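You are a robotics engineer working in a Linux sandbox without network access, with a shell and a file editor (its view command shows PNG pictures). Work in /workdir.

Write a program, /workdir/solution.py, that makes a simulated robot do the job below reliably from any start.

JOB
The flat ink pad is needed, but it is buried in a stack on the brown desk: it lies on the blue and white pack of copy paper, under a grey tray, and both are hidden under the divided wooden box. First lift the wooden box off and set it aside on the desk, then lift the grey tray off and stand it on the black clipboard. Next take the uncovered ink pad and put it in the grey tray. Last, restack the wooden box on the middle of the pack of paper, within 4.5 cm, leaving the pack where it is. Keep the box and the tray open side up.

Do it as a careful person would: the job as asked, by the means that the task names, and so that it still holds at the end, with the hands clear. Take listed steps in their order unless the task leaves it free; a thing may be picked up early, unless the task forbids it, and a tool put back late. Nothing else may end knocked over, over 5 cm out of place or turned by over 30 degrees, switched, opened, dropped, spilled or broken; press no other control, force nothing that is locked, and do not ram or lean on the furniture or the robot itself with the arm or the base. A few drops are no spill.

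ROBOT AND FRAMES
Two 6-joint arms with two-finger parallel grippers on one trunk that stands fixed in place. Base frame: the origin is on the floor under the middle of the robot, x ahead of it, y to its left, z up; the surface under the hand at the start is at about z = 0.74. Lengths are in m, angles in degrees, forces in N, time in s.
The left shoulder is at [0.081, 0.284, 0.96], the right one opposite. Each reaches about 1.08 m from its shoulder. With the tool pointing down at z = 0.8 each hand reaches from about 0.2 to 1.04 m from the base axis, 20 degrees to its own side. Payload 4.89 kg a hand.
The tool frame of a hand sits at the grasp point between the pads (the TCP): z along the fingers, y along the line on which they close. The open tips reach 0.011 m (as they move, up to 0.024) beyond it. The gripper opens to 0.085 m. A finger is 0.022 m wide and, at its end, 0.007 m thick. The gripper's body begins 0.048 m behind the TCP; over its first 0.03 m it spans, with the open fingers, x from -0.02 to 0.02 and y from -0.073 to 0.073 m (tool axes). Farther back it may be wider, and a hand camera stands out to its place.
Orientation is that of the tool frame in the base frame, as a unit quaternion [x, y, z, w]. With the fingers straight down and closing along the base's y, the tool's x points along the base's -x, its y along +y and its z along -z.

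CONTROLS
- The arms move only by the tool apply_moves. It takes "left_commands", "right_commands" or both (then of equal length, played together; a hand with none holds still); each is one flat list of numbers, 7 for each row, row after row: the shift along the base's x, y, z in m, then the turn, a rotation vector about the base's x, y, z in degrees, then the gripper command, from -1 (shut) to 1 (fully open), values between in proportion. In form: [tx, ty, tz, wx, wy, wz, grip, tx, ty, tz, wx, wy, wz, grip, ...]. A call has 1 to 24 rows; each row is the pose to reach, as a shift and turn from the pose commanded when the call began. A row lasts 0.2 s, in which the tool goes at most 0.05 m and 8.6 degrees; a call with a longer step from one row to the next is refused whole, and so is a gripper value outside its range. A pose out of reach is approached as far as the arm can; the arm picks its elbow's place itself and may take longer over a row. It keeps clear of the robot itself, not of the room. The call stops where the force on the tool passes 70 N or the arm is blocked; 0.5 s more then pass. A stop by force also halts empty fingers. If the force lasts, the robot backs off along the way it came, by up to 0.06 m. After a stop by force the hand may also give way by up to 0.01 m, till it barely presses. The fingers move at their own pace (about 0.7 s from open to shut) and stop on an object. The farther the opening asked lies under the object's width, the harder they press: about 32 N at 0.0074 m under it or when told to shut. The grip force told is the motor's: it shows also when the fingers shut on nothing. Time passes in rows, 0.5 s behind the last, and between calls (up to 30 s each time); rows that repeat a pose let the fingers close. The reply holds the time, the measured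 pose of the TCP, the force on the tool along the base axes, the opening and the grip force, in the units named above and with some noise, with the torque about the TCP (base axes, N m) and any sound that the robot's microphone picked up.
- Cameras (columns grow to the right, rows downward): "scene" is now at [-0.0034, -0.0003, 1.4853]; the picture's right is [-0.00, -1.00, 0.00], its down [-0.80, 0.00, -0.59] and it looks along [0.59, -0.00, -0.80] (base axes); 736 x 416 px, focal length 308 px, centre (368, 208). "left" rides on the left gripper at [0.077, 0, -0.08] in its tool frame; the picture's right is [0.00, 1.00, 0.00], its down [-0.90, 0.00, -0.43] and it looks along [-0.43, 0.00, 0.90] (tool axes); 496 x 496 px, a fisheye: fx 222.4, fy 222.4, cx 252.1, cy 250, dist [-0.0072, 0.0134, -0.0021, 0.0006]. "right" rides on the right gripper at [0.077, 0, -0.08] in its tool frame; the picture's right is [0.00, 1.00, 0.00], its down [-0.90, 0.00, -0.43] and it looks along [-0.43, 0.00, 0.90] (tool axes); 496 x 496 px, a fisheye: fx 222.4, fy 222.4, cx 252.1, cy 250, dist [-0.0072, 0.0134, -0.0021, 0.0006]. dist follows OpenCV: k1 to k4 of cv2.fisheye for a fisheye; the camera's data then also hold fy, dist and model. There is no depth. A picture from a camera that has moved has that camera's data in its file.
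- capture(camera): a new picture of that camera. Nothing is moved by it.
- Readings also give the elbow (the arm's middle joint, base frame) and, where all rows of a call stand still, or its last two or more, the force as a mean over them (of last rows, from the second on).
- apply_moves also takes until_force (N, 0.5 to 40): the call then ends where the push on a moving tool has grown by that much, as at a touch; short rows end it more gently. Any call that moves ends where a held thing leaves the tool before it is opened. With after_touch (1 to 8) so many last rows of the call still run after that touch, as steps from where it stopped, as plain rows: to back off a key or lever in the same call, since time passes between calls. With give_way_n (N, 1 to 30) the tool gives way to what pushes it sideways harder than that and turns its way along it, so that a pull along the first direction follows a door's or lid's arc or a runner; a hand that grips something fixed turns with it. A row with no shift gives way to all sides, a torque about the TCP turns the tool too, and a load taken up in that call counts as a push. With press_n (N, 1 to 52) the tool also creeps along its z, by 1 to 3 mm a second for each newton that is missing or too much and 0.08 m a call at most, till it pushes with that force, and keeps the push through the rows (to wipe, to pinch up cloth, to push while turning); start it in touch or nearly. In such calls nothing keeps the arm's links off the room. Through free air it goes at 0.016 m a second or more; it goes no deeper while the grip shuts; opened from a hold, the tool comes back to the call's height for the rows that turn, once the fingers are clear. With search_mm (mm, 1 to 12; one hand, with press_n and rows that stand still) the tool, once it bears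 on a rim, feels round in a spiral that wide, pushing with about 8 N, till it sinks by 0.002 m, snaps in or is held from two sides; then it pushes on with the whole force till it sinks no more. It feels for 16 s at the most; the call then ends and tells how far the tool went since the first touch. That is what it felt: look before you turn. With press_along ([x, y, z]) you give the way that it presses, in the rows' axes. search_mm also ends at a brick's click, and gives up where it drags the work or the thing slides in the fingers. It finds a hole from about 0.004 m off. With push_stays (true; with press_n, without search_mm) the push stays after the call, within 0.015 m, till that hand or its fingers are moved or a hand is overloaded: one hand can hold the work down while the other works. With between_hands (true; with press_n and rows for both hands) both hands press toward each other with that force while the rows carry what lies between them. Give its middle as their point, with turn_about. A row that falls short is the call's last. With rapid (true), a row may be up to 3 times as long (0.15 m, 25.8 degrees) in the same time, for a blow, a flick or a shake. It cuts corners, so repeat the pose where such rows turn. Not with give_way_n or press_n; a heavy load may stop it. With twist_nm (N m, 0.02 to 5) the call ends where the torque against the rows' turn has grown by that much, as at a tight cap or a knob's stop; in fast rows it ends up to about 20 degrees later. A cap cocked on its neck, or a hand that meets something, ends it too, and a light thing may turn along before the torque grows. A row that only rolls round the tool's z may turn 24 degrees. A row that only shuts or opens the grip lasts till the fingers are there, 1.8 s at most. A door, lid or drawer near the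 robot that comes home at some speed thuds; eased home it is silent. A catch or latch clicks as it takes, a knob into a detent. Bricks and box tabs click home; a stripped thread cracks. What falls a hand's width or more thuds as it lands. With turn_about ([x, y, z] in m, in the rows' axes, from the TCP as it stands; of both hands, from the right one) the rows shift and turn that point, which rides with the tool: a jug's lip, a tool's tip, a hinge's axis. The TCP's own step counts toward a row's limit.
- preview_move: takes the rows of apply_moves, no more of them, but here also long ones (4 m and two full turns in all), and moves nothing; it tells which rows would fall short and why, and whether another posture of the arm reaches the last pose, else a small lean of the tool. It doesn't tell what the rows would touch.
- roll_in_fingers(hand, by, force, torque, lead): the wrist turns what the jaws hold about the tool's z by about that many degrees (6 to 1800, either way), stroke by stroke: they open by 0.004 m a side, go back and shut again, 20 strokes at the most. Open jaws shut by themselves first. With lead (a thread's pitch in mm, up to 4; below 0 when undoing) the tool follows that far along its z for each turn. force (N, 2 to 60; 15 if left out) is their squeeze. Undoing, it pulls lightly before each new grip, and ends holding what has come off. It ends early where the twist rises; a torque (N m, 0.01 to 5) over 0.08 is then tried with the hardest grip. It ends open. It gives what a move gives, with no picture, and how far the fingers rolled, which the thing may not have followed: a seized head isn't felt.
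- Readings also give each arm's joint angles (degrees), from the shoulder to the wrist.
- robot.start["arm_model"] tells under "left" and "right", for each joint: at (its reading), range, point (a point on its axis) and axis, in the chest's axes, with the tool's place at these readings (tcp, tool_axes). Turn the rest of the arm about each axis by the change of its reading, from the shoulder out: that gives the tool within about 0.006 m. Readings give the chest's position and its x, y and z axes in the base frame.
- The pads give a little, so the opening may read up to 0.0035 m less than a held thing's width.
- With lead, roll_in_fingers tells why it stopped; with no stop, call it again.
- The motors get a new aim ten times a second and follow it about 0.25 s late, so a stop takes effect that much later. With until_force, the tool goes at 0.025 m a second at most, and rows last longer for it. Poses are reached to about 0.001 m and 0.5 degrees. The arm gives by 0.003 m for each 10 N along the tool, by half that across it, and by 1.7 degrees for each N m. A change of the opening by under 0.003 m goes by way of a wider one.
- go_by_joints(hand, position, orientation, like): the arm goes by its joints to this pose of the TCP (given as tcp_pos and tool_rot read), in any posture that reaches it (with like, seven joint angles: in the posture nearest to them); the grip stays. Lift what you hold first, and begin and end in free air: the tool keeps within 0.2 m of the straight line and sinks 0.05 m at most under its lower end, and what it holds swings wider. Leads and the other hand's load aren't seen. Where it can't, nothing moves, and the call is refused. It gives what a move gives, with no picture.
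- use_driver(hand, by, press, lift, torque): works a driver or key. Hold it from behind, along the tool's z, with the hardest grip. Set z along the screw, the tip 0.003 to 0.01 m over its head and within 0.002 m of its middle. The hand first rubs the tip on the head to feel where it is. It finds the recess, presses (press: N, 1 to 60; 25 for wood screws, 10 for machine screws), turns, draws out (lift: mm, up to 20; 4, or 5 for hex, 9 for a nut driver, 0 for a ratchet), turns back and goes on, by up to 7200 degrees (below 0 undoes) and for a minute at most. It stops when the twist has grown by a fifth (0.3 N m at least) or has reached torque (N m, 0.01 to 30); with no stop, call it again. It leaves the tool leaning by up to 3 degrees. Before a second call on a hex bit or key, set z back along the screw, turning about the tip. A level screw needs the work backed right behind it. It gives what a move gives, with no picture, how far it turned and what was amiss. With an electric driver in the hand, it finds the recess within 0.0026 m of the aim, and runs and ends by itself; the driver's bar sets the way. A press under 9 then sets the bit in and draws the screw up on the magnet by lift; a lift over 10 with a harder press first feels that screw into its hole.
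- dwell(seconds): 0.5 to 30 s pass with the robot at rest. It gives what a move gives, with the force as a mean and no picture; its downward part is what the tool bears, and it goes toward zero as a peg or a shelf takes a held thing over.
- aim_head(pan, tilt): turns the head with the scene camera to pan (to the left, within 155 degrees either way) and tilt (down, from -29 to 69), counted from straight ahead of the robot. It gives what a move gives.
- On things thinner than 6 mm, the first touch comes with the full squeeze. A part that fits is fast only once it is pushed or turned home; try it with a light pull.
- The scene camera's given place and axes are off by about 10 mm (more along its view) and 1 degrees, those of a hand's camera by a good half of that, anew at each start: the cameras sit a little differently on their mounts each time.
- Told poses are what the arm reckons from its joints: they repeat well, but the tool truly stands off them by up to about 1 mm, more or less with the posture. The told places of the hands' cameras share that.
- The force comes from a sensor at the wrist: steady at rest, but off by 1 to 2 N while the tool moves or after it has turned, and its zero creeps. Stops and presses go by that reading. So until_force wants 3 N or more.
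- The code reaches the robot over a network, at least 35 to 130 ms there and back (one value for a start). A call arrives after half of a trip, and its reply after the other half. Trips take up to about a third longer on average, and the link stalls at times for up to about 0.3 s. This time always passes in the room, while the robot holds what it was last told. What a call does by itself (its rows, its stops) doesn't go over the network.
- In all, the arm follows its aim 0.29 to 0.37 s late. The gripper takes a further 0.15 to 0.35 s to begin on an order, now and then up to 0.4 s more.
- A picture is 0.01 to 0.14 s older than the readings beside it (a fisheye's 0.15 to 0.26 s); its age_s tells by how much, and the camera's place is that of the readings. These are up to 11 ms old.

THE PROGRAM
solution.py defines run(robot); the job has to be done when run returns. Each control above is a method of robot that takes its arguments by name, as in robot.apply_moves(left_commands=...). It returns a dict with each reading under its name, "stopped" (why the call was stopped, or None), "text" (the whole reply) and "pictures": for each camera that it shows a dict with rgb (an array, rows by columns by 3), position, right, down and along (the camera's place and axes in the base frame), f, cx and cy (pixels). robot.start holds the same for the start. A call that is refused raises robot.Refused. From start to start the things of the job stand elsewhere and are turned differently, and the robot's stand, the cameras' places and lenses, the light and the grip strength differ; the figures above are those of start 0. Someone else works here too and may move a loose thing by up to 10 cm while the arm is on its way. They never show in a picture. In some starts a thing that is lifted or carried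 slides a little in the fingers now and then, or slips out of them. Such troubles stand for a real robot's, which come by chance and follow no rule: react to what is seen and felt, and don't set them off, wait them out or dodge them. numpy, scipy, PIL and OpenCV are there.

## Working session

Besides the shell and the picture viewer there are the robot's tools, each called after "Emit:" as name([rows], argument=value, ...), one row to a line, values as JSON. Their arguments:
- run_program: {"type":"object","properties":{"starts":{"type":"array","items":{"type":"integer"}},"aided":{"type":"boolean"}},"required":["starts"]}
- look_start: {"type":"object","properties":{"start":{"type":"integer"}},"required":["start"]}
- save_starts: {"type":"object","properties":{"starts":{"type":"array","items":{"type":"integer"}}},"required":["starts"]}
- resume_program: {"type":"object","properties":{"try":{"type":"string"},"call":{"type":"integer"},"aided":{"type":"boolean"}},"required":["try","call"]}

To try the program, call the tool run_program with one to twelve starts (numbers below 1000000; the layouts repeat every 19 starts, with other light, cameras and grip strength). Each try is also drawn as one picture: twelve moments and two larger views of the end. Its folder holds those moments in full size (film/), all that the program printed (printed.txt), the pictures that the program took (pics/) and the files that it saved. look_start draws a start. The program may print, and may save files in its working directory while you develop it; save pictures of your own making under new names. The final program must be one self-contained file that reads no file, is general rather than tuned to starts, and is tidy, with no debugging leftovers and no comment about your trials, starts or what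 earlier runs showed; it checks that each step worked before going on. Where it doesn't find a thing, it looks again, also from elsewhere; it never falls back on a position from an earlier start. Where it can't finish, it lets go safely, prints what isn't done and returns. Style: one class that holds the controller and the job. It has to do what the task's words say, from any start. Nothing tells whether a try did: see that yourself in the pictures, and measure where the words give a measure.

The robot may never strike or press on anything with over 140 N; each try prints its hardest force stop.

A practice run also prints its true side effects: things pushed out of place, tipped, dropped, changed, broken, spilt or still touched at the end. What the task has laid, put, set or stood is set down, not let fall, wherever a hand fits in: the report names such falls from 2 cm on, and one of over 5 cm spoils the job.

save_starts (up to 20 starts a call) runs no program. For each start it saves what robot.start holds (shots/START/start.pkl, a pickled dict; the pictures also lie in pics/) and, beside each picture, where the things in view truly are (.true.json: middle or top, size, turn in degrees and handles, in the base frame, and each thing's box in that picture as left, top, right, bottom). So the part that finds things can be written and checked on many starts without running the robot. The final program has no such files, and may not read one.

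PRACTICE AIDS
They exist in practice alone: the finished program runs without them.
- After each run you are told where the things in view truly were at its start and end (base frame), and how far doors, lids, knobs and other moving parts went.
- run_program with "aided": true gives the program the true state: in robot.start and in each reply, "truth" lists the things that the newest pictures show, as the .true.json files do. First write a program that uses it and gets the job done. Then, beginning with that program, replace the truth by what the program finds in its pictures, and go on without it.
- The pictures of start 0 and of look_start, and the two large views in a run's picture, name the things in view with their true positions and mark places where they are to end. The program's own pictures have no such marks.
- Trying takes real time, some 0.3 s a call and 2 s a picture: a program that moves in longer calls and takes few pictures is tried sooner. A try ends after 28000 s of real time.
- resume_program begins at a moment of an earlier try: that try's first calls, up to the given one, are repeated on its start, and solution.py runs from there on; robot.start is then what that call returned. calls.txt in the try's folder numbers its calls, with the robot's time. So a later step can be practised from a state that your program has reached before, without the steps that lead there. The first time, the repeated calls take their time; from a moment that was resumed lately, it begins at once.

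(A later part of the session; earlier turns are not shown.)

Emit:
run_program(starts=[113,114,115,116,117,118,119,120,121,122,123,124])

```text
start 113: the program ran to its end; ended at 456 s after 270 calls; force stops 0; side effects: none; picture: runs/036_start113/film.png
truly, at the start (base frame, m): divided box middle [0.605, 0.087, 0.892], turned 0.0 degrees; brown desk middle [0.57, -0.465, 0.37], turned -90.0 degrees; ball tray middle [0.6, 0.082, 0.825], turned 0.0 degrees; clipboard middle [0.485, 0.34, 0.746], turned -30.0 degrees; ream of paper middle [0.55, 0.08, 0.766], turned 0.0 degrees; clipboard clip middle [0.573, 0.29, 0.751], turned to -0.0 degrees (shut 0.0, open 30.0); computer mouse middle [0.529, -0.328, 0.758], turned -78.0 degrees; computer power button middle [0.477, -0.435, 0.817], slid to -0.0 (shut 0.0, open 0.003); computer screen middle [0.492, -0.62, 0.964], turned to -0.2 degrees (shut 0.0, open 12.0)
truly, at the end (base frame, m): divided box middle [0.549, 0.079, 0.841], turned 90.0 degrees; brown desk middle [0.57, -0.465, 0.37], turned -90.0 degrees; ball tray middle [0.453, 0.359, 0.761], turned 60.0 degrees; clipboard middle [0.485, 0.34, 0.746], turned -30.0 degrees; ink pad middle [0.453, 0.36, 0.757], turned 60.0 degrees; ream of paper middle [0.55, 0.08, 0.766], turned 0.0 degrees; computer screen middle [0.492, -0.62, 0.964], turned to -0.2 degrees (shut 0.0, open 12.0)
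truly, parts that move: clipboard clip turns from 0 (shut) to 30 (open) degrees: -0 at the start, -0 to -0 on the way, -0 at the end; computer power button slides from 0 (shut) to 3 (open) mm: -0 at the start, -0 to -0 on the way, -0 at the end; computer screen turns from 0 (shut) to 12 (open) degrees: -0.2 at the start, -0.2 to -0.2 on the way, -0.2 at the end
Done: set the wooden box aside on the desk
Done: stand the grey tray on the clipboard
Done: put the ink pad in the tray
Done: restack the box on the pack of paper
The job is done.

start 114: the program ran to its end; ended at 510 s after 299 calls; force stops 0; side effects: none; picture: runs/036_start114/film.png
truly, at the start (base frame, m): divided box middle [0.555, 0.137, 0.892], turned 0.0 degrees; brown desk middle [0.52, -0.415, 0.37], turned -90.0 degrees; ball tray middle [0.55, 0.132, 0.825], turned 0.0 degrees; clipboard middle [0.437, 0.384, 0.746], turned -176.0 degrees; ream of paper middle [0.5, 0.13, 0.766], turned 0.0 degrees; clipboard clip middle [0.336, 0.377, 0.751], turned to -0.0 degrees (shut 0.0, open 30.0); computer mouse middle [0.479, -0.278, 0.758], turned -78.0 degrees; computer power button middle [0.427, -0.385, 0.817], slid to -0.0 (shut 0.0, open 0.003)
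truly, at the end (base frame, m): divided box middle [0.5, 0.13, 0.841], turned 90.0 degrees; brown desk middle [0.52, -0.415, 0.37], turned -90.0 degrees; ball tray middle [0.473, 0.384, 0.761], turned -87.0 degrees; clipboard middle [0.437, 0.384, 0.746], turned -176.0 degrees; ink pad middle [0.472, 0.384, 0.757], turned -87.0 degrees; ream of paper middle [0.5, 0.13, 0.766], turned 0.0 degrees; computer screen middle [0.442, -0.57, 0.964], turned to -0.2 degrees (shut 0.0, open 12.0)
truly, parts that move: clipboard clip turns from 0 (shut) to 30 (open) degrees: -0 at the start, -0 to -0 on the way, -0 at the end; computer power button slides from 0 (shut) to 3 (open) mm: -0 at the start, -0 to -0 on the way, -0 at the end; computer screen turns from 0 (shut) to 12 (open) degrees: -0.2 at the start, -0.2 to -0.2 on the way, -0.2 at the end
Done: set the wooden box aside on the desk
The tray slipped out of the fingers.
Done: stand the grey tray on the clipboard
Done: put the ink pad in the tray
Done: restack the box on the pack of paper
The job is done.

start 115: the program ran to its end; ended at 470 s after 274 calls; force stops 0; side effects: none; picture: runs/036_start115/film.png
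truly, at the start (base frame, m): divided box middle [0.555, 0.137, 0.892], turned 0.0 degrees; brown desk middle [0.52, -0.415, 0.37], turned -90.0 degrees; ball tray middle [0.55, 0.132, 0.825], turned 0.0 degrees; clipboard middle [0.402, 0.369, 0.746], turned -165.0 degrees; ream of paper middle [0.5, 0.13, 0.766], turned 0.0 degrees; computer mouse middle [0.479, -0.278, 0.758], turned -78.0 degrees; clipboard clip middle [0.305, 0.342, 0.751], turned to -0.0 degrees (shut 0.0, open 30.0); computer power button middle [0.427, -0.385, 0.817], slid to -0.0 (shut 0.0, open 0.003); computer screen middle [0.442, -0.57, 0.964], turned to -0.2 degrees (shut 0.0, open 12.0); mouse cord middle [0.358, -0.41, 0.751]
truly, at the end (base frame, m): divided box middle [0.5, 0.129, 0.841], turned 90.0 degrees; brown desk middle [0.52, -0.415, 0.37], turned -90.0 degrees; ball tray middle [0.437, 0.378, 0.761], turned -74.0 degrees; clipboard middle [0.402, 0.369, 0.746], turned -165.0 degrees; ink pad middle [0.438, 0.377, 0.757], turned -74.0 degrees; ream of paper middle [0.5, 0.13, 0.766], turned 0.0 degrees; computer screen middle [0.442, -0.57, 0.964], turned to -0.2 degrees (shut 0.0, open 12.0)
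truly, parts that move: clipboard clip turns from 0 (shut) to 30 (open) degrees: -0 at the start, -0 to -0 on the way, -0 at the end; computer power button slides from 0 (shut) to 3 (open) mm: -0 at the start, -0 to -0 on the way, -0 at the end; computer screen turns from 0 (shut) to 12 (open) degrees: -0.2 at the start, -0.2 to -0.2 on the way, -0.2 at the end
Done: set the wooden box aside on the desk
Done: stand the grey tray on the clipboard
Done: put the ink pad in the tray
Done: restack the box on the pack of paper
The job is done.

start 116: the program ran to its end; ended at 457 s after 271 calls; force stops 0; side effects: none; picture: runs/036_start116/film.png
truly, at the start (base frame, m): divided box middle [0.555, 0.137, 0.892], turned 0.0 degrees; brown desk middle [0.52, -0.415, 0.37], turned -90.0 degrees; ball tray middle [0.55, 0.132, 0.825], turned 0.0 degrees; clipboard middle [0.451, 0.347, 0.746], turned 0.0 degrees; ream of paper middle [0.5, 0.13, 0.766], turned 0.0 degrees; clipboard clip middle [0.552, 0.348, 0.751], turned to -0.0 degrees (shut 0.0, open 30.0); computer power button middle [0.427, -0.385, 0.817], slid to -0.0 (shut 0.0, open 0.003); computer mouse middle [0.479, -0.278, 0.758], turned -78.0 degrees; computer screen middle [0.442, -0.57, 0.964], turned to -0.2 degrees (shut 0.0, open 12.0); mouse cord middle [0.358, -0.41, 0.751]
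truly, at the end (base frame, m): divided box middle [0.5, 0.129, 0.841], turned 90.0 degrees; brown desk middle [0.52, -0.415, 0.37], turned -90.0 degrees; ball tray middle [0.414, 0.347, 0.761], turned -89.0 degrees; clipboard middle [0.451, 0.347, 0.746], turned 0.0 degrees; ink pad middle [0.415, 0.348, 0.757], turned -90.0 degrees; ream of paper middle [0.5, 0.13, 0.766], turned 0.0 degrees; computer screen middle [0.442, -0.57, 0.964], turned to -0.2 degrees (shut 0.0, open 12.0); clipboard clip middle [0.552, 0.348, 0.751], turned to -0.0 degrees (shut 0.0, open 30.0)
truly, parts that move: clipboard clip turns from 0 (shut) to 30 (open) degrees: -0 at the start, -0 to -0 on the way, -0 at the end; computer power button slides from 0 (shut) to 3 (open) mm: -0 at the start, -0 to -0 on the way, -0 at the end; computer screen turns from 0 (shut) to 12 (open) degrees: -0.2 at the start, -0.2 to -0.2 on the way, -0.2 at the end
Done: set the wooden box aside on the desk
Done: stand the grey tray on the clipboard
Done: put the ink pad in the tray
Done: restack the box on the pack of paper
The job is done.

start 117: the program ran to its end; ended at 621 s after 398 calls; force stops 0; side effects: none; picture: runs/036_start117/film.png
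truly, at the start (base frame, m): divided box middle [0.605, 0.087, 0.892], turned 0.0 degrees; brown desk middle [0.57, -0.465, 0.37], turned -90.0 degrees; ball tray middle [0.6, 0.082, 0.825], turned 0.0 degrees; clipboard middle [0.615, 0.353, 0.746], turned -28.0 degrees; ream of paper middle [0.55, 0.08, 0.766], turned 0.0 degrees; clipboard clip middle [0.704, 0.305, 0.751], turned to -0.0 degrees (shut 0.0, open 30.0); computer mouse middle [0.529, -0.328, 0.758], turned -78.0 degrees; computer screen middle [0.492, -0.62, 0.964], turned to -0.2 degrees (shut 0.0, open 12.0); mouse cord middle [0.408, -0.46, 0.751]
truly, at the end (base frame, m): divided box middle [0.551, 0.079, 0.841], turned 90.0 degrees; brown desk middle [0.57, -0.465, 0.37], turned -90.0 degrees; ball tray middle [0.584, 0.372, 0.761], turned 61.0 degrees; clipboard middle [0.615, 0.353, 0.746], turned -28.0 degrees; ink pad middle [0.582, 0.373, 0.757], turned 61.0 degrees; ream of paper middle [0.55, 0.08, 0.766], turned 0.0 degrees; computer screen middle [0.492, -0.62, 0.964], turned to -0.2 degrees (shut 0.0, open 12.0)
truly, parts that move: clipboard clip turns from 0 (shut) to 30 (open) degrees: -0 at the start, -0 to -0 on the way, -0 at the end; computer screen turns from 0 (shut) to 12 (open) degrees: -0.2 at the start, -0.2 to -0.2 on the way, -0.2 at the end; computer power button slides from 0 (shut) to 3 (open) mm: -0 at the start, -0 to -0 on the way, -0 at the end
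Done: set the wooden box aside on the desk
Done: stand the grey tray on the clipboard
The ink pad slipped out of the fingers.
Done: put the ink pad in the tray
The box has slid in the fingers or is blocked; putting it back.
Done: restack the box on the pack of paper
The job is done.

start 118: the program ran to its end; ended at 474 s after 271 calls; force stops 0; side effects: none; picture: runs/036_start118/film.png
truly, at the start (base frame, m): divided box middle [0.555, 0.137, 0.892], turned 0.0 degrees; brown desk middle [0.52, -0.415, 0.37], turned -90.0 degrees; ball tray middle [0.55, 0.132, 0.825], turned 0.0 degrees; clipboard middle [0.551, 0.391, 0.746], turned 159.0 degrees; ream of paper middle [0.5, 0.13, 0.766], turned 0.0 degrees; clipboard clip middle [0.456, 0.426, 0.751], turned to -0.0 degrees (shut 0.0, open 30.0); computer mouse middle [0.479, -0.278, 0.758], turned -78.0 degrees; computer power button middle [0.427, -0.385, 0.817], slid to -0.0 (shut 0.0, open 0.003)
truly, at the end (base frame, m): divided box middle [0.501, 0.13, 0.841], turned 90.0 degrees; brown desk middle [0.52, -0.415, 0.37], turned -90.0 degrees; ball tray middle [0.586, 0.376, 0.761], turned 69.0 degrees; clipboard middle [0.551, 0.391, 0.746], turned 159.0 degrees; ink pad middle [0.584, 0.375, 0.757], turned 69.0 degrees; ream of paper middle [0.5, 0.13, 0.766], turned 0.0 degrees; computer screen middle [0.442, -0.57, 0.964], turned to -0.2 degrees (shut 0.0, open 12.0); clipboard clip middle [0.456, 0.426, 0.751], turned to -0.0 degrees (shut 0.0, open 30.0)
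truly, parts that move: clipboard clip turns from 0 (shut) to 30 (open) degrees: -0 at the start, -0 to -0 on the way, -0 at the end; computer power button slides from 0 (shut) to 3 (open) mm: -0 at the start, -0 to -0 on the way, -0 at the end; computer screen turns from 0 (shut) to 12 (open) degrees: -0.2 at the start, -0.2 to -0.2 on the way, -0.2 at the end
Done: set the wooden box aside on the desk
Done: stand the grey tray on the clipboard
Done: put the ink pad in the tray
Done: restack the box on the pack of paper
The job is done.

start 119: the program ran to its end; ended at 443 s after 268 calls; force stops 0; side effects: none; picture: runs/036_start119/film.png
truly, at the start (base frame, m): divided box middle [0.595, 0.313, 0.892], turned -180.0 degrees; brown desk middle [0.63, 0.865, 0.37], turned 90.0 degrees; clipboard middle [0.58, 0.042, 0.746], turned -20.0 degrees; ream of paper middle [0.65, 0.32, 0.766], turned -180.0 degrees; computer mouse middle [0.67, 0.728, 0.758], turned 102.0 degrees; computer power button middle [0.722, 0.836, 0.817], slid to -0.0 (shut 0.0, open 0.003); clipboard clip middle [0.675, 0.007, 0.751], turned to -0.0 degrees (shut 0.0, open 30.0)
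truly, at the end (base frame, m): divided box middle [0.651, 0.321, 0.841], turned -90.0 degrees; brown desk middle [0.63, 0.865, 0.37], turned 90.0 degrees; ball tray middle [0.547, 0.055, 0.761], turned -110.0 degrees; clipboard middle [0.58, 0.042, 0.746], turned -20.0 degrees; ink pad middle [0.548, 0.055, 0.757], turned -109.0 degrees; ream of paper middle [0.65, 0.32, 0.766], turned -180.0 degrees
truly, parts that move: computer power button slides from 0 (shut) to 3 (open) mm: -0 at the start, -0 to -0 on the way, -0 at the end; clipboard clip turns from 0 (shut) to 30 (open) degrees: -0 at the start, -0 to -0 on the way, -0 at the end; computer screen turns from 0 (shut) to 12 (open) degrees: -0.2 at the start, -0.2 to -0.2 on the way, -0.2 at the end
Done: set the wooden box aside on the desk
Done: stand the grey tray on the clipboard
Done: put the ink pad in the tray
Done: restack the box on the pack of paper
The job is done.

start 120: the program ran to its end; ended at 496 s after 283 calls; force stops 0; side effects: none; picture: runs/036_start120/film.png
truly, at the start (base frame, m): divided box middle [0.595, 0.313, 0.892], turned -180.0 degrees; brown desk middle [0.63, 0.865, 0.37], turned 90.0 degrees; clipboard middle [0.679, 0.02, 0.746], turned -173.0 degrees; ream of paper middle [0.65, 0.32, 0.766], turned 180.0 degrees; clipboard clip middle [0.579, 0.008, 0.751], turned to -0.0 degrees (shut 0.0, open 30.0)
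truly, at the end (base frame, m): divided box middle [0.652, 0.32, 0.841], turned -90.0 degrees; brown desk middle [0.63, 0.865, 0.37], turned 90.0 degrees; ball tray middle [0.719, 0.025, 0.761], turned 97.0 degrees; clipboard middle [0.679, 0.02, 0.746], turned -173.0 degrees; ink pad middle [0.719, 0.026, 0.757], turned 97.0 degrees; ream of paper middle [0.65, 0.32, 0.766], turned 180.0 degrees; clipboard clip middle [0.579, 0.008, 0.751], turned to -0.0 degrees (shut 0.0, open 30.0)
truly, parts that move: clipboard clip turns from 0 (shut) to 30 (open) degrees: -0 at the start, -0 to -0 on the way, -0 at the end; computer power button slides from 0 (shut) to 3 (open) mm: -0 at the start, -0 to -0 on the way, -0 at the end; computer screen turns from 0 (shut) to 12 (open) degrees: -0.2 at the start, -0.2 to -0.2 on the way, -0.2 at the end
Done: set the wooden box aside on the desk
Done: stand the grey tray on the clipboard
Done: put the ink pad in the tray
Done: restack the box on the pack of paper
The job is done.

start 121: the program ran to its end; ended at 468 s after 276 calls; force stops 0; side effects: none; picture: runs/036_start121/film.png
truly, at the start (base frame, m): divided box middle [0.595, 0.313, 0.892], turned -180.0 degrees; brown desk middle [0.63, 0.865, 0.37], turned 90.0 degrees; clipboard middle [0.692, 0.042, 0.746], turned 174.0 degrees; ream of paper middle [0.65, 0.32, 0.766], turned 180.0 degrees; clipboard clip middle [0.592, 0.054, 0.751], turned to -0.0 degrees (shut 0.0, open 30.0)
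truly, at the end (base frame, m): divided box middle [0.651, 0.32, 0.841], turned -90.0 degrees; brown desk middle [0.63, 0.865, 0.37], turned 90.0 degrees; ball tray middle [0.73, 0.04, 0.761], turned -95.0 degrees; clipboard middle [0.692, 0.042, 0.746], turned 174.0 degrees; ink pad middle [0.731, 0.039, 0.757], turned -96.0 degrees; ream of paper middle [0.65, 0.32, 0.766], turned 180.0 degrees; clipboard clip middle [0.592, 0.054, 0.751], turned to -0.0 degrees (shut 0.0, open 30.0)
truly, parts that move: clipboard clip turns from 0 (shut) to 30 (open) degrees: -0 at the start, -0 to -0 on the way, -0 at the end; computer power button slides from 0 (shut) to 3 (open) mm: -0 at the start, -0 to -0 on the way, -0 at the end; computer screen turns from 0 (shut) to 12 (open) degrees: -0.2 at the start, -0.2 to -0.2 on the way, -0.2 at the end
Done: set the wooden box aside on the desk
Done: stand the grey tray on the clipboard
Done: put the ink pad in the tray
Done: restack the box on the pack of paper
The job is done.

start 122: the program ran to its end; ended at 468 s after 281 calls; force stops 0; side effects: none; picture: runs/036_start122/film.png
truly, at the start (base frame, m): divided box middle [0.555, 0.137, 0.892], turned 0.0 degrees; brown desk middle [0.52, -0.415, 0.37], turned -90.0 degrees; ball tray middle [0.55, 0.132, 0.825], turned 0.0 degrees; clipboard middle [0.646, 0.397, 0.746], turned 6.0 degrees; ream of paper middle [0.5, 0.13, 0.766], turned 0.0 degrees; clipboard clip middle [0.746, 0.408, 0.751], turned to -0.0 degrees (shut 0.0, open 30.0); computer mouse middle [0.479, -0.278, 0.758], turned -78.0 degrees; computer power button middle [0.427, -0.385, 0.817], slid to -0.0 (shut 0.0, open 0.003); computer screen middle [0.442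, -0.57, 0.964], turned to -0.2 degrees (shut 0.0, open 12.0); mouse cord middle [0.358, -0.41, 0.751]
truly, at the end (base frame, m): divided box middle [0.501, 0.13, 0.841], turned 90.0 degrees; brown desk middle [0.52, -0.415, 0.37], turned -90.0 degrees; ball tray middle [0.61, 0.392, 0.761], turned -83.0 degrees; clipboard middle [0.646, 0.397, 0.746], turned 6.0 degrees; ink pad middle [0.611, 0.392, 0.757], turned -83.0 degrees; ream of paper middle [0.5, 0.13, 0.766], turned 0.0 degrees; computer screen middle [0.442, -0.57, 0.964], turned to -0.2 degrees (shut 0.0, open 12.0); clipboard clip middle [0.746, 0.408, 0.751], turned to -0.0 degrees (shut 0.0, open 30.0)
truly, parts that move: clipboard clip turns from 0 (shut) to 30 (open) degrees: -0 at the start, -0 to -0 on the way, -0 at the end; computer power button slides from 0 (shut) to 3 (open) mm: -0 at the start, -0 to -0 on the way, -0 at the end; computer screen turns from 0 (shut) to 12 (open) degrees: -0.2 at the start, -0.2 to -0.2 on the way, -0.2 at the end
Done: set the wooden box aside on the desk
Done: stand the grey tray on the clipboard
Done: put the ink pad in the tray
Done: restack the box on the pack of paper
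The job is done.

start 123: the program ran to its end; ended at 445 s after 274 calls; force stops 0; side effects: none; picture: runs/036_start123/film.png
truly, at the start (base frame, m): divided box middle [0.555, 0.137, 0.892], turned 0.0 degrees; brown desk middle [0.52, -0.415, 0.37], turned -90.0 degrees; ball tray middle [0.55, 0.132, 0.825], turned 0.0 degrees; clipboard middle [0.629, 0.396, 0.746], turned 162.0 degrees; ream of paper middle [0.5, 0.13, 0.766], turned 0.0 degrees; computer mouse middle [0.479, -0.278, 0.758], turned -78.0 degrees; clipboard clip middle [0.532, 0.427, 0.751], turned to -0.0 degrees (shut 0.0, open 30.0); computer power button middle [0.427, -0.385, 0.817], slid to -0.0 (shut 0.0, open 0.003); computer screen middle [0.442, -0.57, 0.964], turned to -0.2 degrees (shut 0.0, open 12.0); mouse cord middle [0.358, -0.41, 0.751]
truly, at the end (base frame, m): divided box middle [0.5, 0.129, 0.841], turned 90.0 degrees; brown desk middle [0.52, -0.415, 0.37], turned -90.0 degrees; ball tray middle [0.664, 0.385, 0.761], turned 72.0 degrees; clipboard middle [0.629, 0.396, 0.746], turned 162.0 degrees; ink pad middle [0.662, 0.386, 0.757], turned 72.0 degrees; ream of paper middle [0.5, 0.13, 0.766], turned 0.0 degrees; computer screen middle [0.442, -0.57, 0.964], turned to -0.2 degrees (shut 0.0, open 12.0); clipboard clip middle [0.532, 0.427, 0.751], turned to -0.0 degrees (shut 0.0, open 30.0)
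truly, parts that move: clipboard clip turns from 0 (shut) to 30 (open) degrees: -0 at the start, -0 to -0 on the way, -0 at the end; computer power button slides from 0 (shut) to 3 (open) mm: -0 at the start, -0 to -0 on the way, -0 at the end; computer screen turns from 0 (shut) to 12 (open) degrees: -0.2 at the start, -0.2 to -0.2 on the way, -0.2 at the end
Done: set the wooden box aside on the desk
Done: stand the grey tray on the clipboard
Done: put the ink pad in the tray
Done: restack the box on the pack of paper
The job is done.

start 124: the program ran to its end; ended at 461 s after 274 calls; force stops 0; side effects: none; picture: runs/036_start124/film.png
truly, at the start (base frame, m): divided box middle [0.605, 0.087, 0.892], turned 0.0 degrees; brown desk middle [0.57, -0.465, 0.37], turned -90.0 degrees; ball tray middle [0.6, 0.082, 0.825], turned 0.0 degrees; clipboard middle [0.585, 0.306, 0.746], turned 180.0 degrees; ream of paper middle [0.55, 0.08, 0.766], turned 0.0 degrees; computer mouse middle [0.529, -0.328, 0.758], turned -78.0 degrees; computer power button middle [0.477, -0.435, 0.817], slid to -0.0 (shut 0.0, open 0.003); clipboard clip middle [0.484, 0.307, 0.751], turned to -0.0 degrees (shut 0.0, open 30.0); mouse cord middle [0.408, -0.46, 0.751]; computer screen middle [0.492, -0.62, 0.964], turned to -0.2 degrees (shut 0.0, open 12.0)
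truly, at the end (base frame, m): divided box middle [0.55, 0.08, 0.841], turned 90.0 degrees; brown desk middle [0.57, -0.465, 0.37], turned -90.0 degrees; ball tray middle [0.62, 0.307, 0.761], turned -90.0 degrees; clipboard middle [0.585, 0.306, 0.746], turned 180.0 degrees; ink pad middle [0.623, 0.306, 0.757], turned -90.0 degrees; ream of paper middle [0.55, 0.08, 0.766], turned 0.0 degrees; computer screen middle [0.492, -0.62, 0.964], turned to -0.2 degrees (shut 0.0, open 12.0)
truly, parts that move: computer power button slides from 0 (shut) to 3 (open) mm: -0 at the start, -0 to -0 on the way, -0 at the end; clipboard clip turns from 0 (shut) to 30 (open) degrees: -0 at the start, -0 to -0 on the way, -0 at the end; computer screen turns from 0 (shut) to 12 (open) degrees: -0.2 at the start, -0.2 to -0.2 on the way, -0.2 at the end
Done: set the wooden box aside on the desk
Done: stand the grey tray on the clipboard
Done: put the ink pad in the tray
Done: restack the box on the pack of paper
The job is done.
```

Emit:
run_program(starts=[9511,9512,9513,9514,9515,9516,9517,380000,380003,380005,380006,380007])

```text
start 9511: the program ran to its end; ended at 469 s after 276 calls; force stops 0; side effects: none; picture: runs/037_start9511/film.png
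truly, at the start (base frame, m): divided box middle [0.555, 0.137, 0.892], turned 0.0 degrees; brown desk middle [0.52, -0.415, 0.37], turned -90.0 degrees; ball tray middle [0.55, 0.132, 0.825], turned 0.0 degrees; clipboard middle [0.39, 0.418, 0.746], turned 167.0 degrees; ream of paper middle [0.5, 0.13, 0.766], turned 0.0 degrees; computer mouse middle [0.479, -0.278, 0.758], turned -78.0 degrees; computer power button middle [0.427, -0.385, 0.817], slid to -0.0 (shut 0.0, open 0.003); computer screen middle [0.442, -0.57, 0.964], turned to -0.2 degrees (shut 0.0, open 12.0); clipboard clip middle [0.291, 0.44, 0.751], turned to -0.0 degrees (shut 0.0, open 30.0)
truly, at the end (base frame, m): divided box middle [0.5, 0.13, 0.841], turned 90.0 degrees; brown desk middle [0.52, -0.415, 0.37], turned -90.0 degrees; ball tray middle [0.427, 0.409, 0.761], turned 77.0 degrees; clipboard middle [0.39, 0.418, 0.746], turned 167.0 degrees; ink pad middle [0.426, 0.411, 0.757], turned 77.0 degrees; ream of paper middle [0.5, 0.13, 0.766], turned 0.0 degrees; computer screen middle [0.442, -0.57, 0.964], turned to -0.2 degrees (shut 0.0, open 12.0); clipboard clip middle [0.291, 0.44, 0.751], turned to -0.0 degrees (shut 0.0, open 30.0)
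truly, parts that move: computer power button slides from 0 (shut) to 3 (open) mm: -0 at the start, -0 to -0 on the way, -0 at the end; computer screen turns from 0 (shut) to 12 (open) degrees: -0.2 at the start, -0.2 to -0.2 on the way, -0.2 at the end; clipboard clip turns from 0 (shut) to 30 (open) degrees: -0 at the start, -0 to -0 on the way, -0 at the end
Done: set the wooden box aside on the desk
Done: stand the grey tray on the clipboard
Done: put the ink pad in the tray
Done: restack the box on the pack of paper
The job is done.

start 9512: the program ran to its end; ended at 507 s after 298 calls; force stops 0; side effects: none; picture: runs/037_start9512/film.png
truly, at the start (base frame, m): divided box middle [0.555, 0.137, 0.892], turned 0.0 degrees; brown desk middle [0.52, -0.415, 0.37], turned -90.0 degrees; ball tray middle [0.55, 0.132, 0.825], turned 0.0 degrees; clipboard middle [0.585, 0.396, 0.746], turned -144.0 degrees; ream of paper middle [0.5, 0.13, 0.766], turned 0.0 degrees; computer mouse middle [0.479, -0.278, 0.758], turned -78.0 degrees; clipboard clip middle [0.502, 0.337, 0.751], turned to -0.0 degrees (shut 0.0, open 30.0); computer power button middle [0.427, -0.385, 0.817], slid to -0.0 (shut 0.0, open 0.003); mouse cord middle [0.358, -0.41, 0.751]; computer screen middle [0.442, -0.57, 0.964], turned to -0.2 degrees (shut 0.0, open 12.0)
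truly, at the end (base frame, m): divided box middle [0.499, 0.13, 0.841], turned 90.0 degrees; brown desk middle [0.52, -0.415, 0.37], turned -90.0 degrees; ball tray middle [0.614, 0.418, 0.761], turned -54.0 degrees; clipboard middle [0.585, 0.396, 0.746], turned -144.0 degrees; ink pad middle [0.615, 0.418, 0.757], turned -54.0 degrees; ream of paper middle [0.5, 0.13, 0.766], turned 0.0 degrees; computer screen middle [0.442, -0.57, 0.964], turned to -0.2 degrees (shut 0.0, open 12.0)
truly, parts that move: clipboard clip turns from 0 (shut) to 30 (open) degrees: -0 at the start, -0 to -0 on the way, -0 at the end; computer power button slides from 0 (shut) to 3 (open) mm: -0 at the start, -0 to -0 on the way, -0 at the end; computer screen turns from 0 (shut) to 12 (open) degrees: -0.2 at the start, -0.2 to -0.2 on the way, -0.2 at the end
Done: set the wooden box aside on the desk
The tray slipped out of the fingers.
Done: stand the grey tray on the clipboard
Done: put the ink pad in the tray
Done: restack the box on the pack of paper
The job is done.

start 9513: the program ran to its end; ended at 442 s after 270 calls; force stops 0; side effects: none; picture: runs/037_start9513/film.png
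truly, at the start (base frame, m): divided box middle [0.555, 0.087, 0.892], turned 0.0 degrees; brown desk middle [0.52, -0.465, 0.37], turned -90.0 degrees; ball tray middle [0.55, 0.082, 0.825], turned 0.0 degrees; clipboard middle [0.436, 0.307, 0.746], turned 170.0 degrees; ream of paper middle [0.5, 0.08, 0.766], turned 0.0 degrees; computer mouse middle [0.479, -0.328, 0.758], turned -78.0 degrees; computer power button middle [0.427, -0.435, 0.817], slid to -0.0 (shut 0.0, open 0.003); clipboard clip middle [0.336, 0.324, 0.751], turned to -0.0 degrees (shut 0.0, open 30.0); computer screen middle [0.442, -0.62, 0.964], turned to -0.2 degrees (shut 0.0, open 12.0)
truly, at the end (base frame, m): divided box middle [0.5, 0.08, 0.841], turned 90.0 degrees; brown desk middle [0.52, -0.465, 0.37], turned -90.0 degrees; ball tray middle [0.47, 0.3, 0.761], turned -100.0 degrees; clipboard middle [0.436, 0.307, 0.746], turned 170.0 degrees; ink pad middle [0.469, 0.302, 0.757], turned 80.0 degrees; ream of paper middle [0.5, 0.08, 0.766], turned 0.0 degrees; computer screen middle [0.442, -0.62, 0.964], turned to -0.2 degrees (shut 0.0, open 12.0); clipboard clip middle [0.336, 0.324, 0.751], turned to -0.0 degrees (shut 0.0, open 30.0)
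truly, parts that move: computer power button slides from 0 (shut) to 3 (open) mm: -0 at the start, -0 to -0 on the way, -0 at the end; clipboard clip turns from 0 (shut) to 30 (open) degrees: -0 at the start, -0 to -0 on the way, -0 at the end; computer screen turns from 0 (shut) to 12 (open) degrees: -0.2 at the start, -0.2 to -0.2 on the way, -0.2 at the end
Done: set the wooden box aside on the desk
Done: stand the grey tray on the clipboard
Done: put the ink pad in the tray
Done: restack the box on the pack of paper
The job is done.

start 9514: the program ran to its end; ended at 539 s after 329 calls; force stops 0; side effects: none; picture: runs/037_start9514/film.png
truly, at the start (base frame, m): divided box middle [0.555, 0.137, 0.892], turned 0.0 degrees; brown desk middle [0.52, -0.415, 0.37], turned -90.0 degrees; ball tray middle [0.55, 0.132, 0.825], turned 0.0 degrees; clipboard middle [0.571, 0.389, 0.746], turned 176.0 degrees; ream of paper middle [0.5, 0.13, 0.766], turned 0.0 degrees; clipboard clip middle [0.47, 0.396, 0.751], turned to -0.0 degrees (shut 0.0, open 30.0); computer mouse middle [0.479, -0.278, 0.758], turned -78.0 degrees; computer power button middle [0.427, -0.385, 0.817], slid to -0.0 (shut 0.0, open 0.003)
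truly, at the end (base frame, m): divided box middle [0.5, 0.13, 0.841], turned 90.0 degrees; brown desk middle [0.52, -0.415, 0.37], turned -90.0 degrees; ball tray middle [0.607, 0.384, 0.761], turned -95.0 degrees; clipboard middle [0.571, 0.389, 0.746], turned 176.0 degrees; ink pad middle [0.607, 0.385, 0.757], turned 85.0 degrees; ream of paper middle [0.5, 0.13, 0.766], turned 0.0 degrees; computer screen middle [0.442, -0.57, 0.964], turned to -0.2 degrees (shut 0.0, open 12.0); clipboard clip middle [0.47, 0.396, 0.751], turned to -0.0 degrees (shut 0.0, open 30.0)
truly, parts that move: clipboard clip turns from 0 (shut) to 30 (open) degrees: -0 at the start, -0 to -0 on the way, -0 at the end; computer power button slides from 0 (shut) to 3 (open) mm: -0 at the start, -0 to -0 on the way, -0 at the end; computer screen turns from 0 (shut) to 12 (open) degrees: -0.2 at the start, -0.2 to -0.2 on the way, -0.2 at the end
Done: set the wooden box aside on the desk
Done: stand the grey tray on the clipboard
The ink pad slipped out of the fingers.
Done: put the ink pad in the tray
The box slipped out of the fingers.
Done: restack the box on the pack of paper
The job is done.

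start 9515: the program ran to its end; ended at 458 s after 276 calls; force stops 0; side effects: none; picture: runs/037_start9515/film.png
truly, at the start (base frame, m): divided box middle [0.555, 0.137, 0.892], turned 0.0 degrees; brown desk middle [0.52, -0.415, 0.37], turned -90.0 degrees; ball tray middle [0.55, 0.132, 0.825], turned 0.0 degrees; clipboard middle [0.62, 0.401, 0.746], turned -161.0 degrees; ream of paper middle [0.5, 0.13, 0.766], turned 0.0 degrees; clipboard clip middle [0.524, 0.369, 0.751], turned to -0.0 degrees (shut 0.0, open 30.0); computer mouse middle [0.479, -0.278, 0.758], turned -78.0 degrees; computer power button middle [0.427, -0.385, 0.817], slid to -0.0 (shut 0.0, open 0.003); computer screen middle [0.442, -0.57, 0.964], turned to -0.2 degrees (shut 0.0, open 12.0)
truly, at the end (base frame, m): divided box middle [0.501, 0.129, 0.841], turned 91.0 degrees; brown desk middle [0.52, -0.415, 0.37], turned -90.0 degrees; ball tray middle [0.653, 0.413, 0.761], turned -71.0 degrees; clipboard middle [0.62, 0.401, 0.746], turned -161.0 degrees; ink pad middle [0.654, 0.415, 0.757], turned -71.0 degrees; ream of paper middle [0.5, 0.13, 0.766], turned 0.0 degrees; computer screen middle [0.442, -0.57, 0.964], turned to -0.2 degrees (shut 0.0, open 12.0)
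truly, parts that move: clipboard clip turns from 0 (shut) to 30 (open) degrees: -0 at the start, -0 to -0 on the way, -0 at the end; computer power button slides from 0 (shut) to 3 (open) mm: -0 at the start, -0 to -0 on the way, -0 at the end; computer screen turns from 0 (shut) to 12 (open) degrees: -0.2 at the start, -0.2 to -0.2 on the way, -0.2 at the end
Done: set the wooden box aside on the desk
Done: stand the grey tray on the clipboard
Done: put the ink pad in the tray
Done: restack the box on the pack of paper
The job is done.

start 9516: the program ran to its end; ended at 468 s after 274 calls; force stops 0; side effects: none; picture: runs/037_start9516/film.png
truly, at the start (base frame, m): divided box middle [0.555, 0.137, 0.892], turned 0.0 degrees; brown desk middle [0.52, -0.415, 0.37], turned -90.0 degrees; ball tray middle [0.55, 0.132, 0.825], turned 0.0 degrees; clipboard middle [0.42, 0.369, 0.746], turned -165.0 degrees; ream of paper middle [0.5, 0.13, 0.766], turned 0.0 degrees; computer mouse middle [0.479, -0.278, 0.758], turned -78.0 degrees; computer power button middle [0.427, -0.385, 0.817], slid to -0.0 (shut 0.0, open 0.003); clipboard clip middle [0.322, 0.342, 0.751], turned to -0.0 degrees (shut 0.0, open 30.0)
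truly, at the end (base frame, m): divided box middle [0.5, 0.129, 0.841], turned 91.0 degrees; brown desk middle [0.52, -0.415, 0.37], turned -90.0 degrees; ball tray middle [0.454, 0.378, 0.761], turned -75.0 degrees; clipboard middle [0.42, 0.369, 0.746], turned -165.0 degrees; ink pad middle [0.454, 0.376, 0.757], turned -75.0 degrees; ream of paper middle [0.5, 0.13, 0.766], turned 0.0 degrees; computer screen middle [0.442, -0.57, 0.964], turned to -0.2 degrees (shut 0.0, open 12.0)
truly, parts that move: computer power button slides from 0 (shut) to 3 (open) mm: -0 at the start, -0 to -0 on the way, -0 at the end; clipboard clip turns from 0 (shut) to 30 (open) degrees: -0 at the start, -0 to -0 on the way, -0 at the end; computer screen turns from 0 (shut) to 12 (open) degrees: -0.2 at the start, -0.2 to -0.2 on the way, -0.2 at the end
Done: set the wooden box aside on the desk
Done: stand the grey tray on the clipboard
Done: put the ink pad in the tray
Done: restack the box on the pack of paper
The job is done.

start 9517: the program ran to its end; ended at 464 s after 271 calls; force stops 0; side effects: none; picture: runs/037_start9517/film.png
truly, at the start (base frame, m): divided box middle [0.555, 0.087, 0.892], turned 0.0 degrees; brown desk middle [0.52, -0.465, 0.37], turned -90.0 degrees; ball tray middle [0.55, 0.082, 0.825], turned 0.0 degrees; clipboard middle [0.451, 0.353, 0.746], turned 89.0 degrees; ream of paper middle [0.5, 0.08, 0.766], turned 0.0 degrees; computer mouse middle [0.479, -0.328, 0.758], turned -78.0 degrees; computer power button middle [0.427, -0.435, 0.817], slid to -0.0 (shut 0.0, open 0.003); clipboard clip middle [0.452, 0.454, 0.751], turned to -0.0 degrees (shut 0.0, open 30.0); mouse cord middle [0.358, -0.46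, 0.751]; computer screen middle [0.442, -0.62, 0.964], turned to -0.2 degrees (shut 0.0, open 12.0)
truly, at the end (base frame, m): divided box middle [0.5, 0.08, 0.841], turned 90.0 degrees; brown desk middle [0.52, -0.465, 0.37], turned -90.0 degrees; ball tray middle [0.451, 0.316, 0.761], turned -1.0 degrees; clipboard middle [0.451, 0.353, 0.746], turned 89.0 degrees; ink pad middle [0.45, 0.316, 0.757], turned 0.0 degrees; ream of paper middle [0.5, 0.08, 0.766], turned 0.0 degrees; computer screen middle [0.442, -0.62, 0.964], turned to -0.2 degrees (shut 0.0, open 12.0); clipboard clip middle [0.452, 0.454, 0.751], turned to -0.0 degrees (shut 0.0, open 30.0)
truly, parts that move: computer power button slides from 0 (shut) to 3 (open) mm: -0 at the start, -0 to -0 on the way, -0 at the end; clipboard clip turns from 0 (shut) to 30 (open) degrees: -0 at the start, -0 to -0 on the way, -0 at the end; computer screen turns from 0 (shut) to 12 (open) degrees: -0.2 at the start, -0.2 to -0.2 on the way, -0.2 at the end
Done: set the wooden box aside on the desk
Done: stand the grey tray on the clipboard
Done: put the ink pad in the tray
Done: restack the box on the pack of paper
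The job is done.

start 380000: the program ran to its end; ended at 511 s after 301 calls; force stops 0; side effects: none; picture: runs/037_start380000/film.png
truly, at the start (base frame, m): divided box middle [0.555, 0.137, 0.892], turned 0.0 degrees; brown desk middle [0.52, -0.415, 0.37], turned -90.0 degrees; ball tray middle [0.55, 0.132, 0.825], turned 0.0 degrees; clipboard middle [0.437, 0.384, 0.746], turned -176.0 degrees; ream of paper middle [0.5, 0.13, 0.766], turned 0.0 degrees; computer mouse middle [0.479, -0.278, 0.758], turned -78.0 degrees; computer power button middle [0.427, -0.385, 0.817], slid to -0.0 (shut 0.0, open 0.003); computer screen middle [0.442, -0.57, 0.964], turned to -0.2 degrees (shut 0.0, open 12.0); mouse cord middle [0.358, -0.41, 0.751]
truly, at the end (base frame, m): divided box middle [0.5, 0.129, 0.841], turned 90.0 degrees; brown desk middle [0.52, -0.415, 0.37], turned -90.0 degrees; ball tray middle [0.474, 0.385, 0.761], turned -86.0 degrees; clipboard middle [0.437, 0.384, 0.746], turned -176.0 degrees; ink pad middle [0.474, 0.386, 0.757], turned -86.0 degrees; ream of paper middle [0.5, 0.13, 0.766], turned 0.0 degrees; computer screen middle [0.442, -0.57, 0.964], turned to -0.2 degrees (shut 0.0, open 12.0)
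truly, parts that move: computer power button slides from 0 (shut) to 3 (open) mm: -0 at the start, -0 to -0 on the way, -0 at the end; computer screen turns from 0 (shut) to 12 (open) degrees: -0.2 at the start, -0.2 to -0.2 on the way, -0.2 at the end; clipboard clip turns from 0 (shut) to 30 (open) degrees: -0 at the start, -0 to -0 on the way, -0 at the end
Done: set the wooden box aside on the desk
Done: stand the grey tray on the clipboard
Done: put the ink pad in the tray
The box has slid in the fingers or is blocked; putting it back.
Done: restack the box on the pack of paper
The job is done.

start 380003: the program ran to its end; ended at 468 s after 277 calls; force stops 0; side effects: none; picture: runs/037_start380003/film.png
truly, at the start (base frame, m): divided box middle [0.605, 0.087, 0.892], turned 0.0 degrees; brown desk middle [0.57, -0.465, 0.37], turned -90.0 degrees; ball tray middle [0.6, 0.082, 0.825], turned 0.0 degrees; clipboard middle [0.615, 0.353, 0.746], turned -28.0 degrees; ream of paper middle [0.55, 0.08, 0.766], turned 0.0 degrees; clipboard clip middle [0.704, 0.305, 0.751], turned to -0.0 degrees (shut 0.0, open 30.0); computer mouse middle [0.529, -0.328, 0.758], turned -78.0 degrees; computer power button middle [0.477, -0.435, 0.817], slid to -0.0 (shut 0.0, open 0.003)
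truly, at the end (base frame, m): divided box middle [0.55, 0.079, 0.841], turned -90.0 degrees; brown desk middle [0.57, -0.465, 0.37], turned -90.0 degrees; ball tray middle [0.583, 0.37, 0.761], turned 62.0 degrees; clipboard middle [0.615, 0.353, 0.746], turned -28.0 degrees; ink pad middle [0.581, 0.369, 0.757], turned 62.0 degrees; ream of paper middle [0.55, 0.08, 0.766], turned 0.0 degrees; computer screen middle [0.492, -0.62, 0.964], turned to -0.2 degrees (shut 0.0, open 12.0)
truly, parts that move: clipboard clip turns from 0 (shut) to 30 (open) degrees: -0 at the start, -0 to -0 on the way, -0 at the end; computer power button slides from 0 (shut) to 3 (open) mm: -0 at the start, -0 to -0 on the way, -0 at the end; computer screen turns from 0 (shut) to 12 (open) degrees: -0.2 at the start, -0.2 to -0.2 on the way, -0.2 at the end
Done: set the wooden box aside on the desk
Done: stand the grey tray on the clipboard
Done: put the ink pad in the tray
Done: restack the box on the pack of paper
The job is done.

start 380005: the program ran to its end; ended at 462 s after 274 calls; force stops 0; side effects: none; picture: runs/037_start380005/film.png
truly, at the start (base frame, m): divided box middle [0.595, 0.313, 0.892], turned -180.0 degrees; brown desk middle [0.63, 0.865, 0.37], turned 90.0 degrees; clipboard middle [0.58, 0.042, 0.746], turned -20.0 degrees; ream of paper middle [0.65, 0.32, 0.766], turned -180.0 degrees; clipboard clip middle [0.675, 0.007, 0.751], turned to -0.0 degrees (shut 0.0, open 30.0)
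truly, at the end (base frame, m): divided box middle [0.651, 0.321, 0.841], turned -90.0 degrees; brown desk middle [0.63, 0.865, 0.37], turned 90.0 degrees; ball tray middle [0.547, 0.055, 0.761], turned -110.0 degrees; clipboard middle [0.58, 0.042, 0.746], turned -20.0 degrees; ink pad middle [0.549, 0.054, 0.757], turned -110.0 degrees; ream of paper middle [0.65, 0.32, 0.766], turned -180.0 degrees
truly, parts that move: clipboard clip turns from 0 (shut) to 30 (open) degrees: -0 at the start, -0 to -0 on the way, -0 at the end; computer power button slides from 0 (shut) to 3 (open) mm: -0 at the start, -0 to -0 on the way, -0 at the end; computer screen turns from 0 (shut) to 12 (open) degrees: -0.2 at the start, -0.2 to -0.2 on the way, -0.2 at the end
Done: set the wooden box aside on the desk
Done: stand the grey tray on the clipboard
Done: put the ink pad in the tray
Done: restack the box on the pack of paper
The job is done.

start 380006: the program ran to its end; ended at 479 s after 291 calls; force stops 0; side effects: none; picture: runs/037_start380006/film.png
truly, at the start (base frame, m): divided box middle [0.595, 0.313, 0.892], turned -180.0 degrees; brown desk middle [0.63, 0.865, 0.37], turned 90.0 degrees; clipboard middle [0.679, 0.02, 0.746], turned -173.0 degrees; ream of paper middle [0.65, 0.32, 0.766], turned 180.0 degrees; clipboard clip middle [0.579, 0.008, 0.751], turned to -0.0 degrees (shut 0.0, open 30.0); computer mouse middle [0.671, 0.728, 0.758], turned 102.0 degrees; computer power button middle [0.723, 0.835, 0.817], slid to -0.0 (shut 0.0, open 0.003)
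truly, at the end (base frame, m): divided box middle [0.651, 0.32, 0.841], turned -90.0 degrees; brown desk middle [0.63, 0.865, 0.37], turned 90.0 degrees; ball tray middle [0.717, 0.026, 0.761], turned 97.0 degrees; clipboard middle [0.679, 0.02, 0.746], turned -173.0 degrees; ink pad middle [0.717, 0.026, 0.757], turned 97.0 degrees; ream of paper middle [0.65, 0.32, 0.766], turned 180.0 degrees; clipboard clip middle [0.579, 0.008, 0.751], turned to -0.0 degrees (shut 0.0, open 30.0)
truly, parts that move: clipboard clip turns from 0 (shut) to 30 (open) degrees: -0 at the start, -0 to -0 on the way, -0 at the end; computer power button slides from 0 (shut) to 3 (open) mm: -0 at the start, -0 to -0 on the way, -0 at the end; computer screen turns from 0 (shut) to 12 (open) degrees: -0.2 at the start, -0.2 to -0.2 on the way, -0.2 at the end
Done: set the wooden box aside on the desk
Done: stand the grey tray on the clipboard
Done: put the ink pad in the tray
Done: restack the box on the pack of paper
The job is done.

start 380007: the program ran to its end; ended at 475 s after 278 calls; force stops 0; side effects: none; picture: runs/037_start380007/film.png
truly, at the start (base frame, m): divided box middle [0.595, 0.313, 0.892], turned -180.0 degrees; brown desk middle [0.63, 0.865, 0.37], turned 90.0 degrees; clipboard middle [0.692, 0.042, 0.746], turned 174.0 degrees; ream of paper middle [0.65, 0.32, 0.766], turned 180.0 degrees; clipboard clip middle [0.592, 0.054, 0.751], turned to -0.0 degrees (shut 0.0, open 30.0); computer mouse middle [0.671, 0.728, 0.758], turned 102.0 degrees
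truly, at the end (base frame, m): divided box middle [0.652, 0.321, 0.841], turned -90.0 degrees; brown desk middle [0.63, 0.865, 0.37], turned 90.0 degrees; ball tray middle [0.73, 0.036, 0.761], turned -97.0 degrees; clipboard middle [0.692, 0.042, 0.746], turned 174.0 degrees; ink pad middle [0.733, 0.034, 0.757], turned -97.0 degrees; ream of paper middle [0.65, 0.32, 0.766], turned 180.0 degrees; clipboard clip middle [0.592, 0.054, 0.751], turned to -0.0 degrees (shut 0.0, open 30.0)
truly, parts that move: clipboard clip turns from 0 (shut) to 30 (open) degrees: -0 at the start, -0 to -0 on the way, -0 at the end; computer power button slides from 0 (shut) to 3 (open) mm: -0 at the start, -0 to -0 on the way, -0 at the end; computer screen turns from 0 (shut) to 12 (open) degrees: -0.2 at the start, -0.2 to -0.2 on the way, -0.2 at the end
Done: set the wooden box aside on the desk
Done: stand the grey tray on the clipboard
Done: put the ink pad in the tray
Done: restack the box on the pack of paper
The job is done.
```

```bash
cd /workdir; cmp solution.py runs/037_start380007/solution.py && cmp solution.py runs/036_start113/solution.py && echo same; awk 'length>120' solution.py; grep -nE 'DEV|truth|pickle|open\(' solution.py; grep -hE 'slipped|slid|Stopped' runs/03[67]_*/printed.txt | sort | uniq -c; grep -lE 'slipped|slid' runs/03[67]_*/printed.txt | wc -l; python3 - <<'E'
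import cv2,glob,numpy as np
ims=[]
for d in sorted(glob.glob('runs/03[67]_*')):
    im=cv2.imread(sorted(glob.glob(d+'/film/11_*'))[0]); h,w=im.shape[:2]
    im=cv2.resize(im[int(.08*h):int(.8*h),int(.18*w):int(.7*w)],(260,225)); cv2.putText(im,d.split('start')[1],(2,16),0,.6,(0,255,0),1); ims.append(im)
cv2.imwrite('/tmp/ends.png',np.vstack([np.hstack(ims[i:i+6]) for i in range(0,24,6)]))
E
```

```text
same
      2 The box has slid in the fingers or is blocked; putting it back.
      1 The box slipped out of the fingers.
      2 The ink pad slipped out of the fingers.
      2 The tray slipped out of the fingers.
5
```

View /tmp/ends.png

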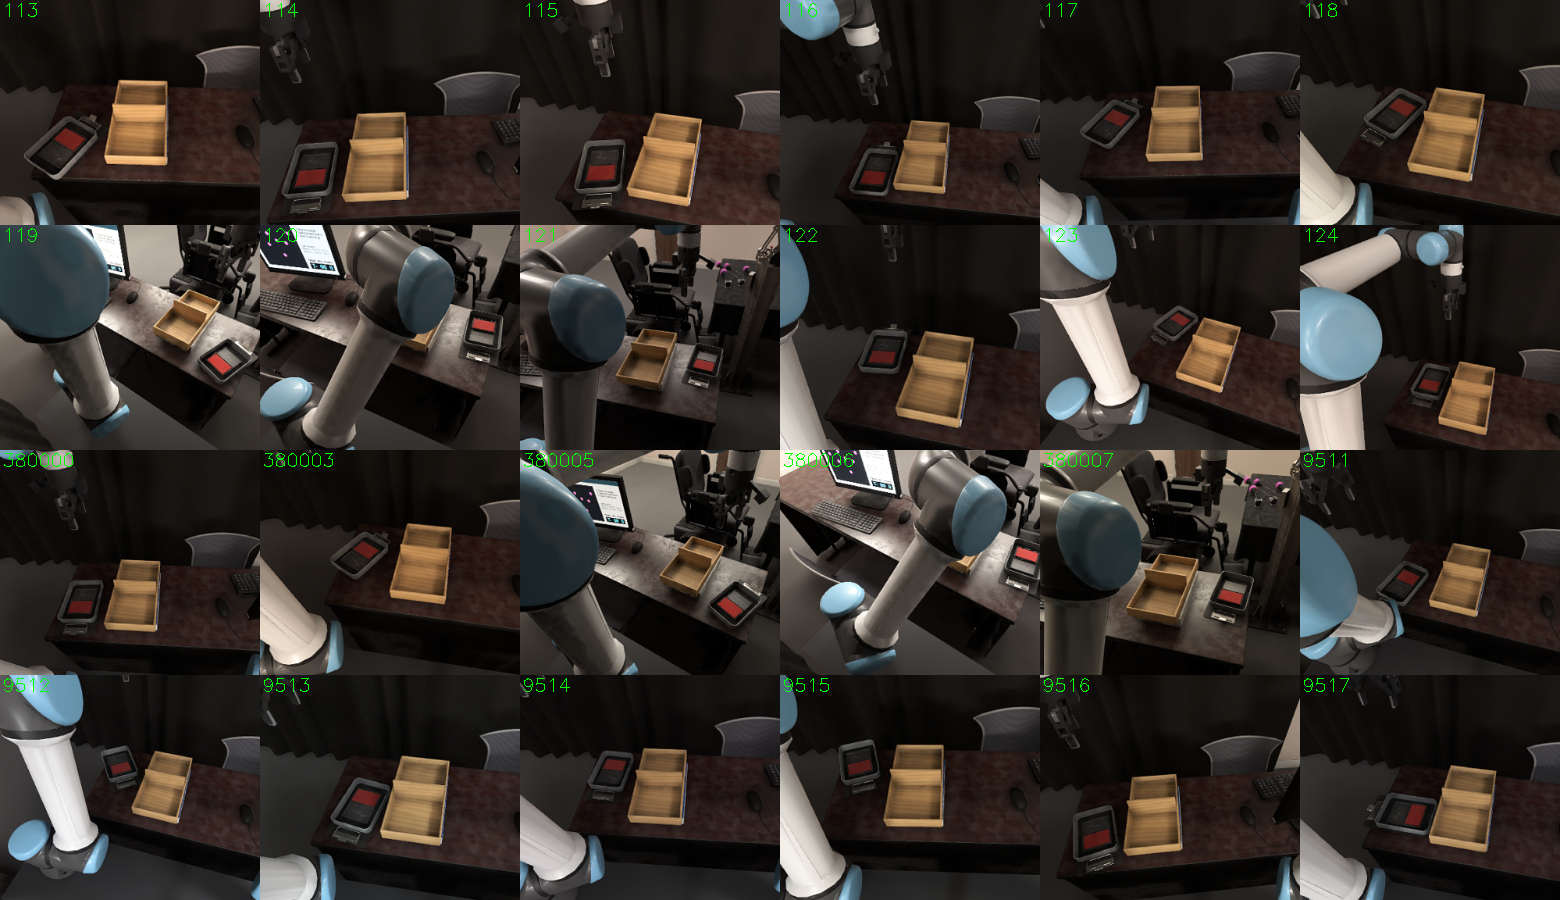

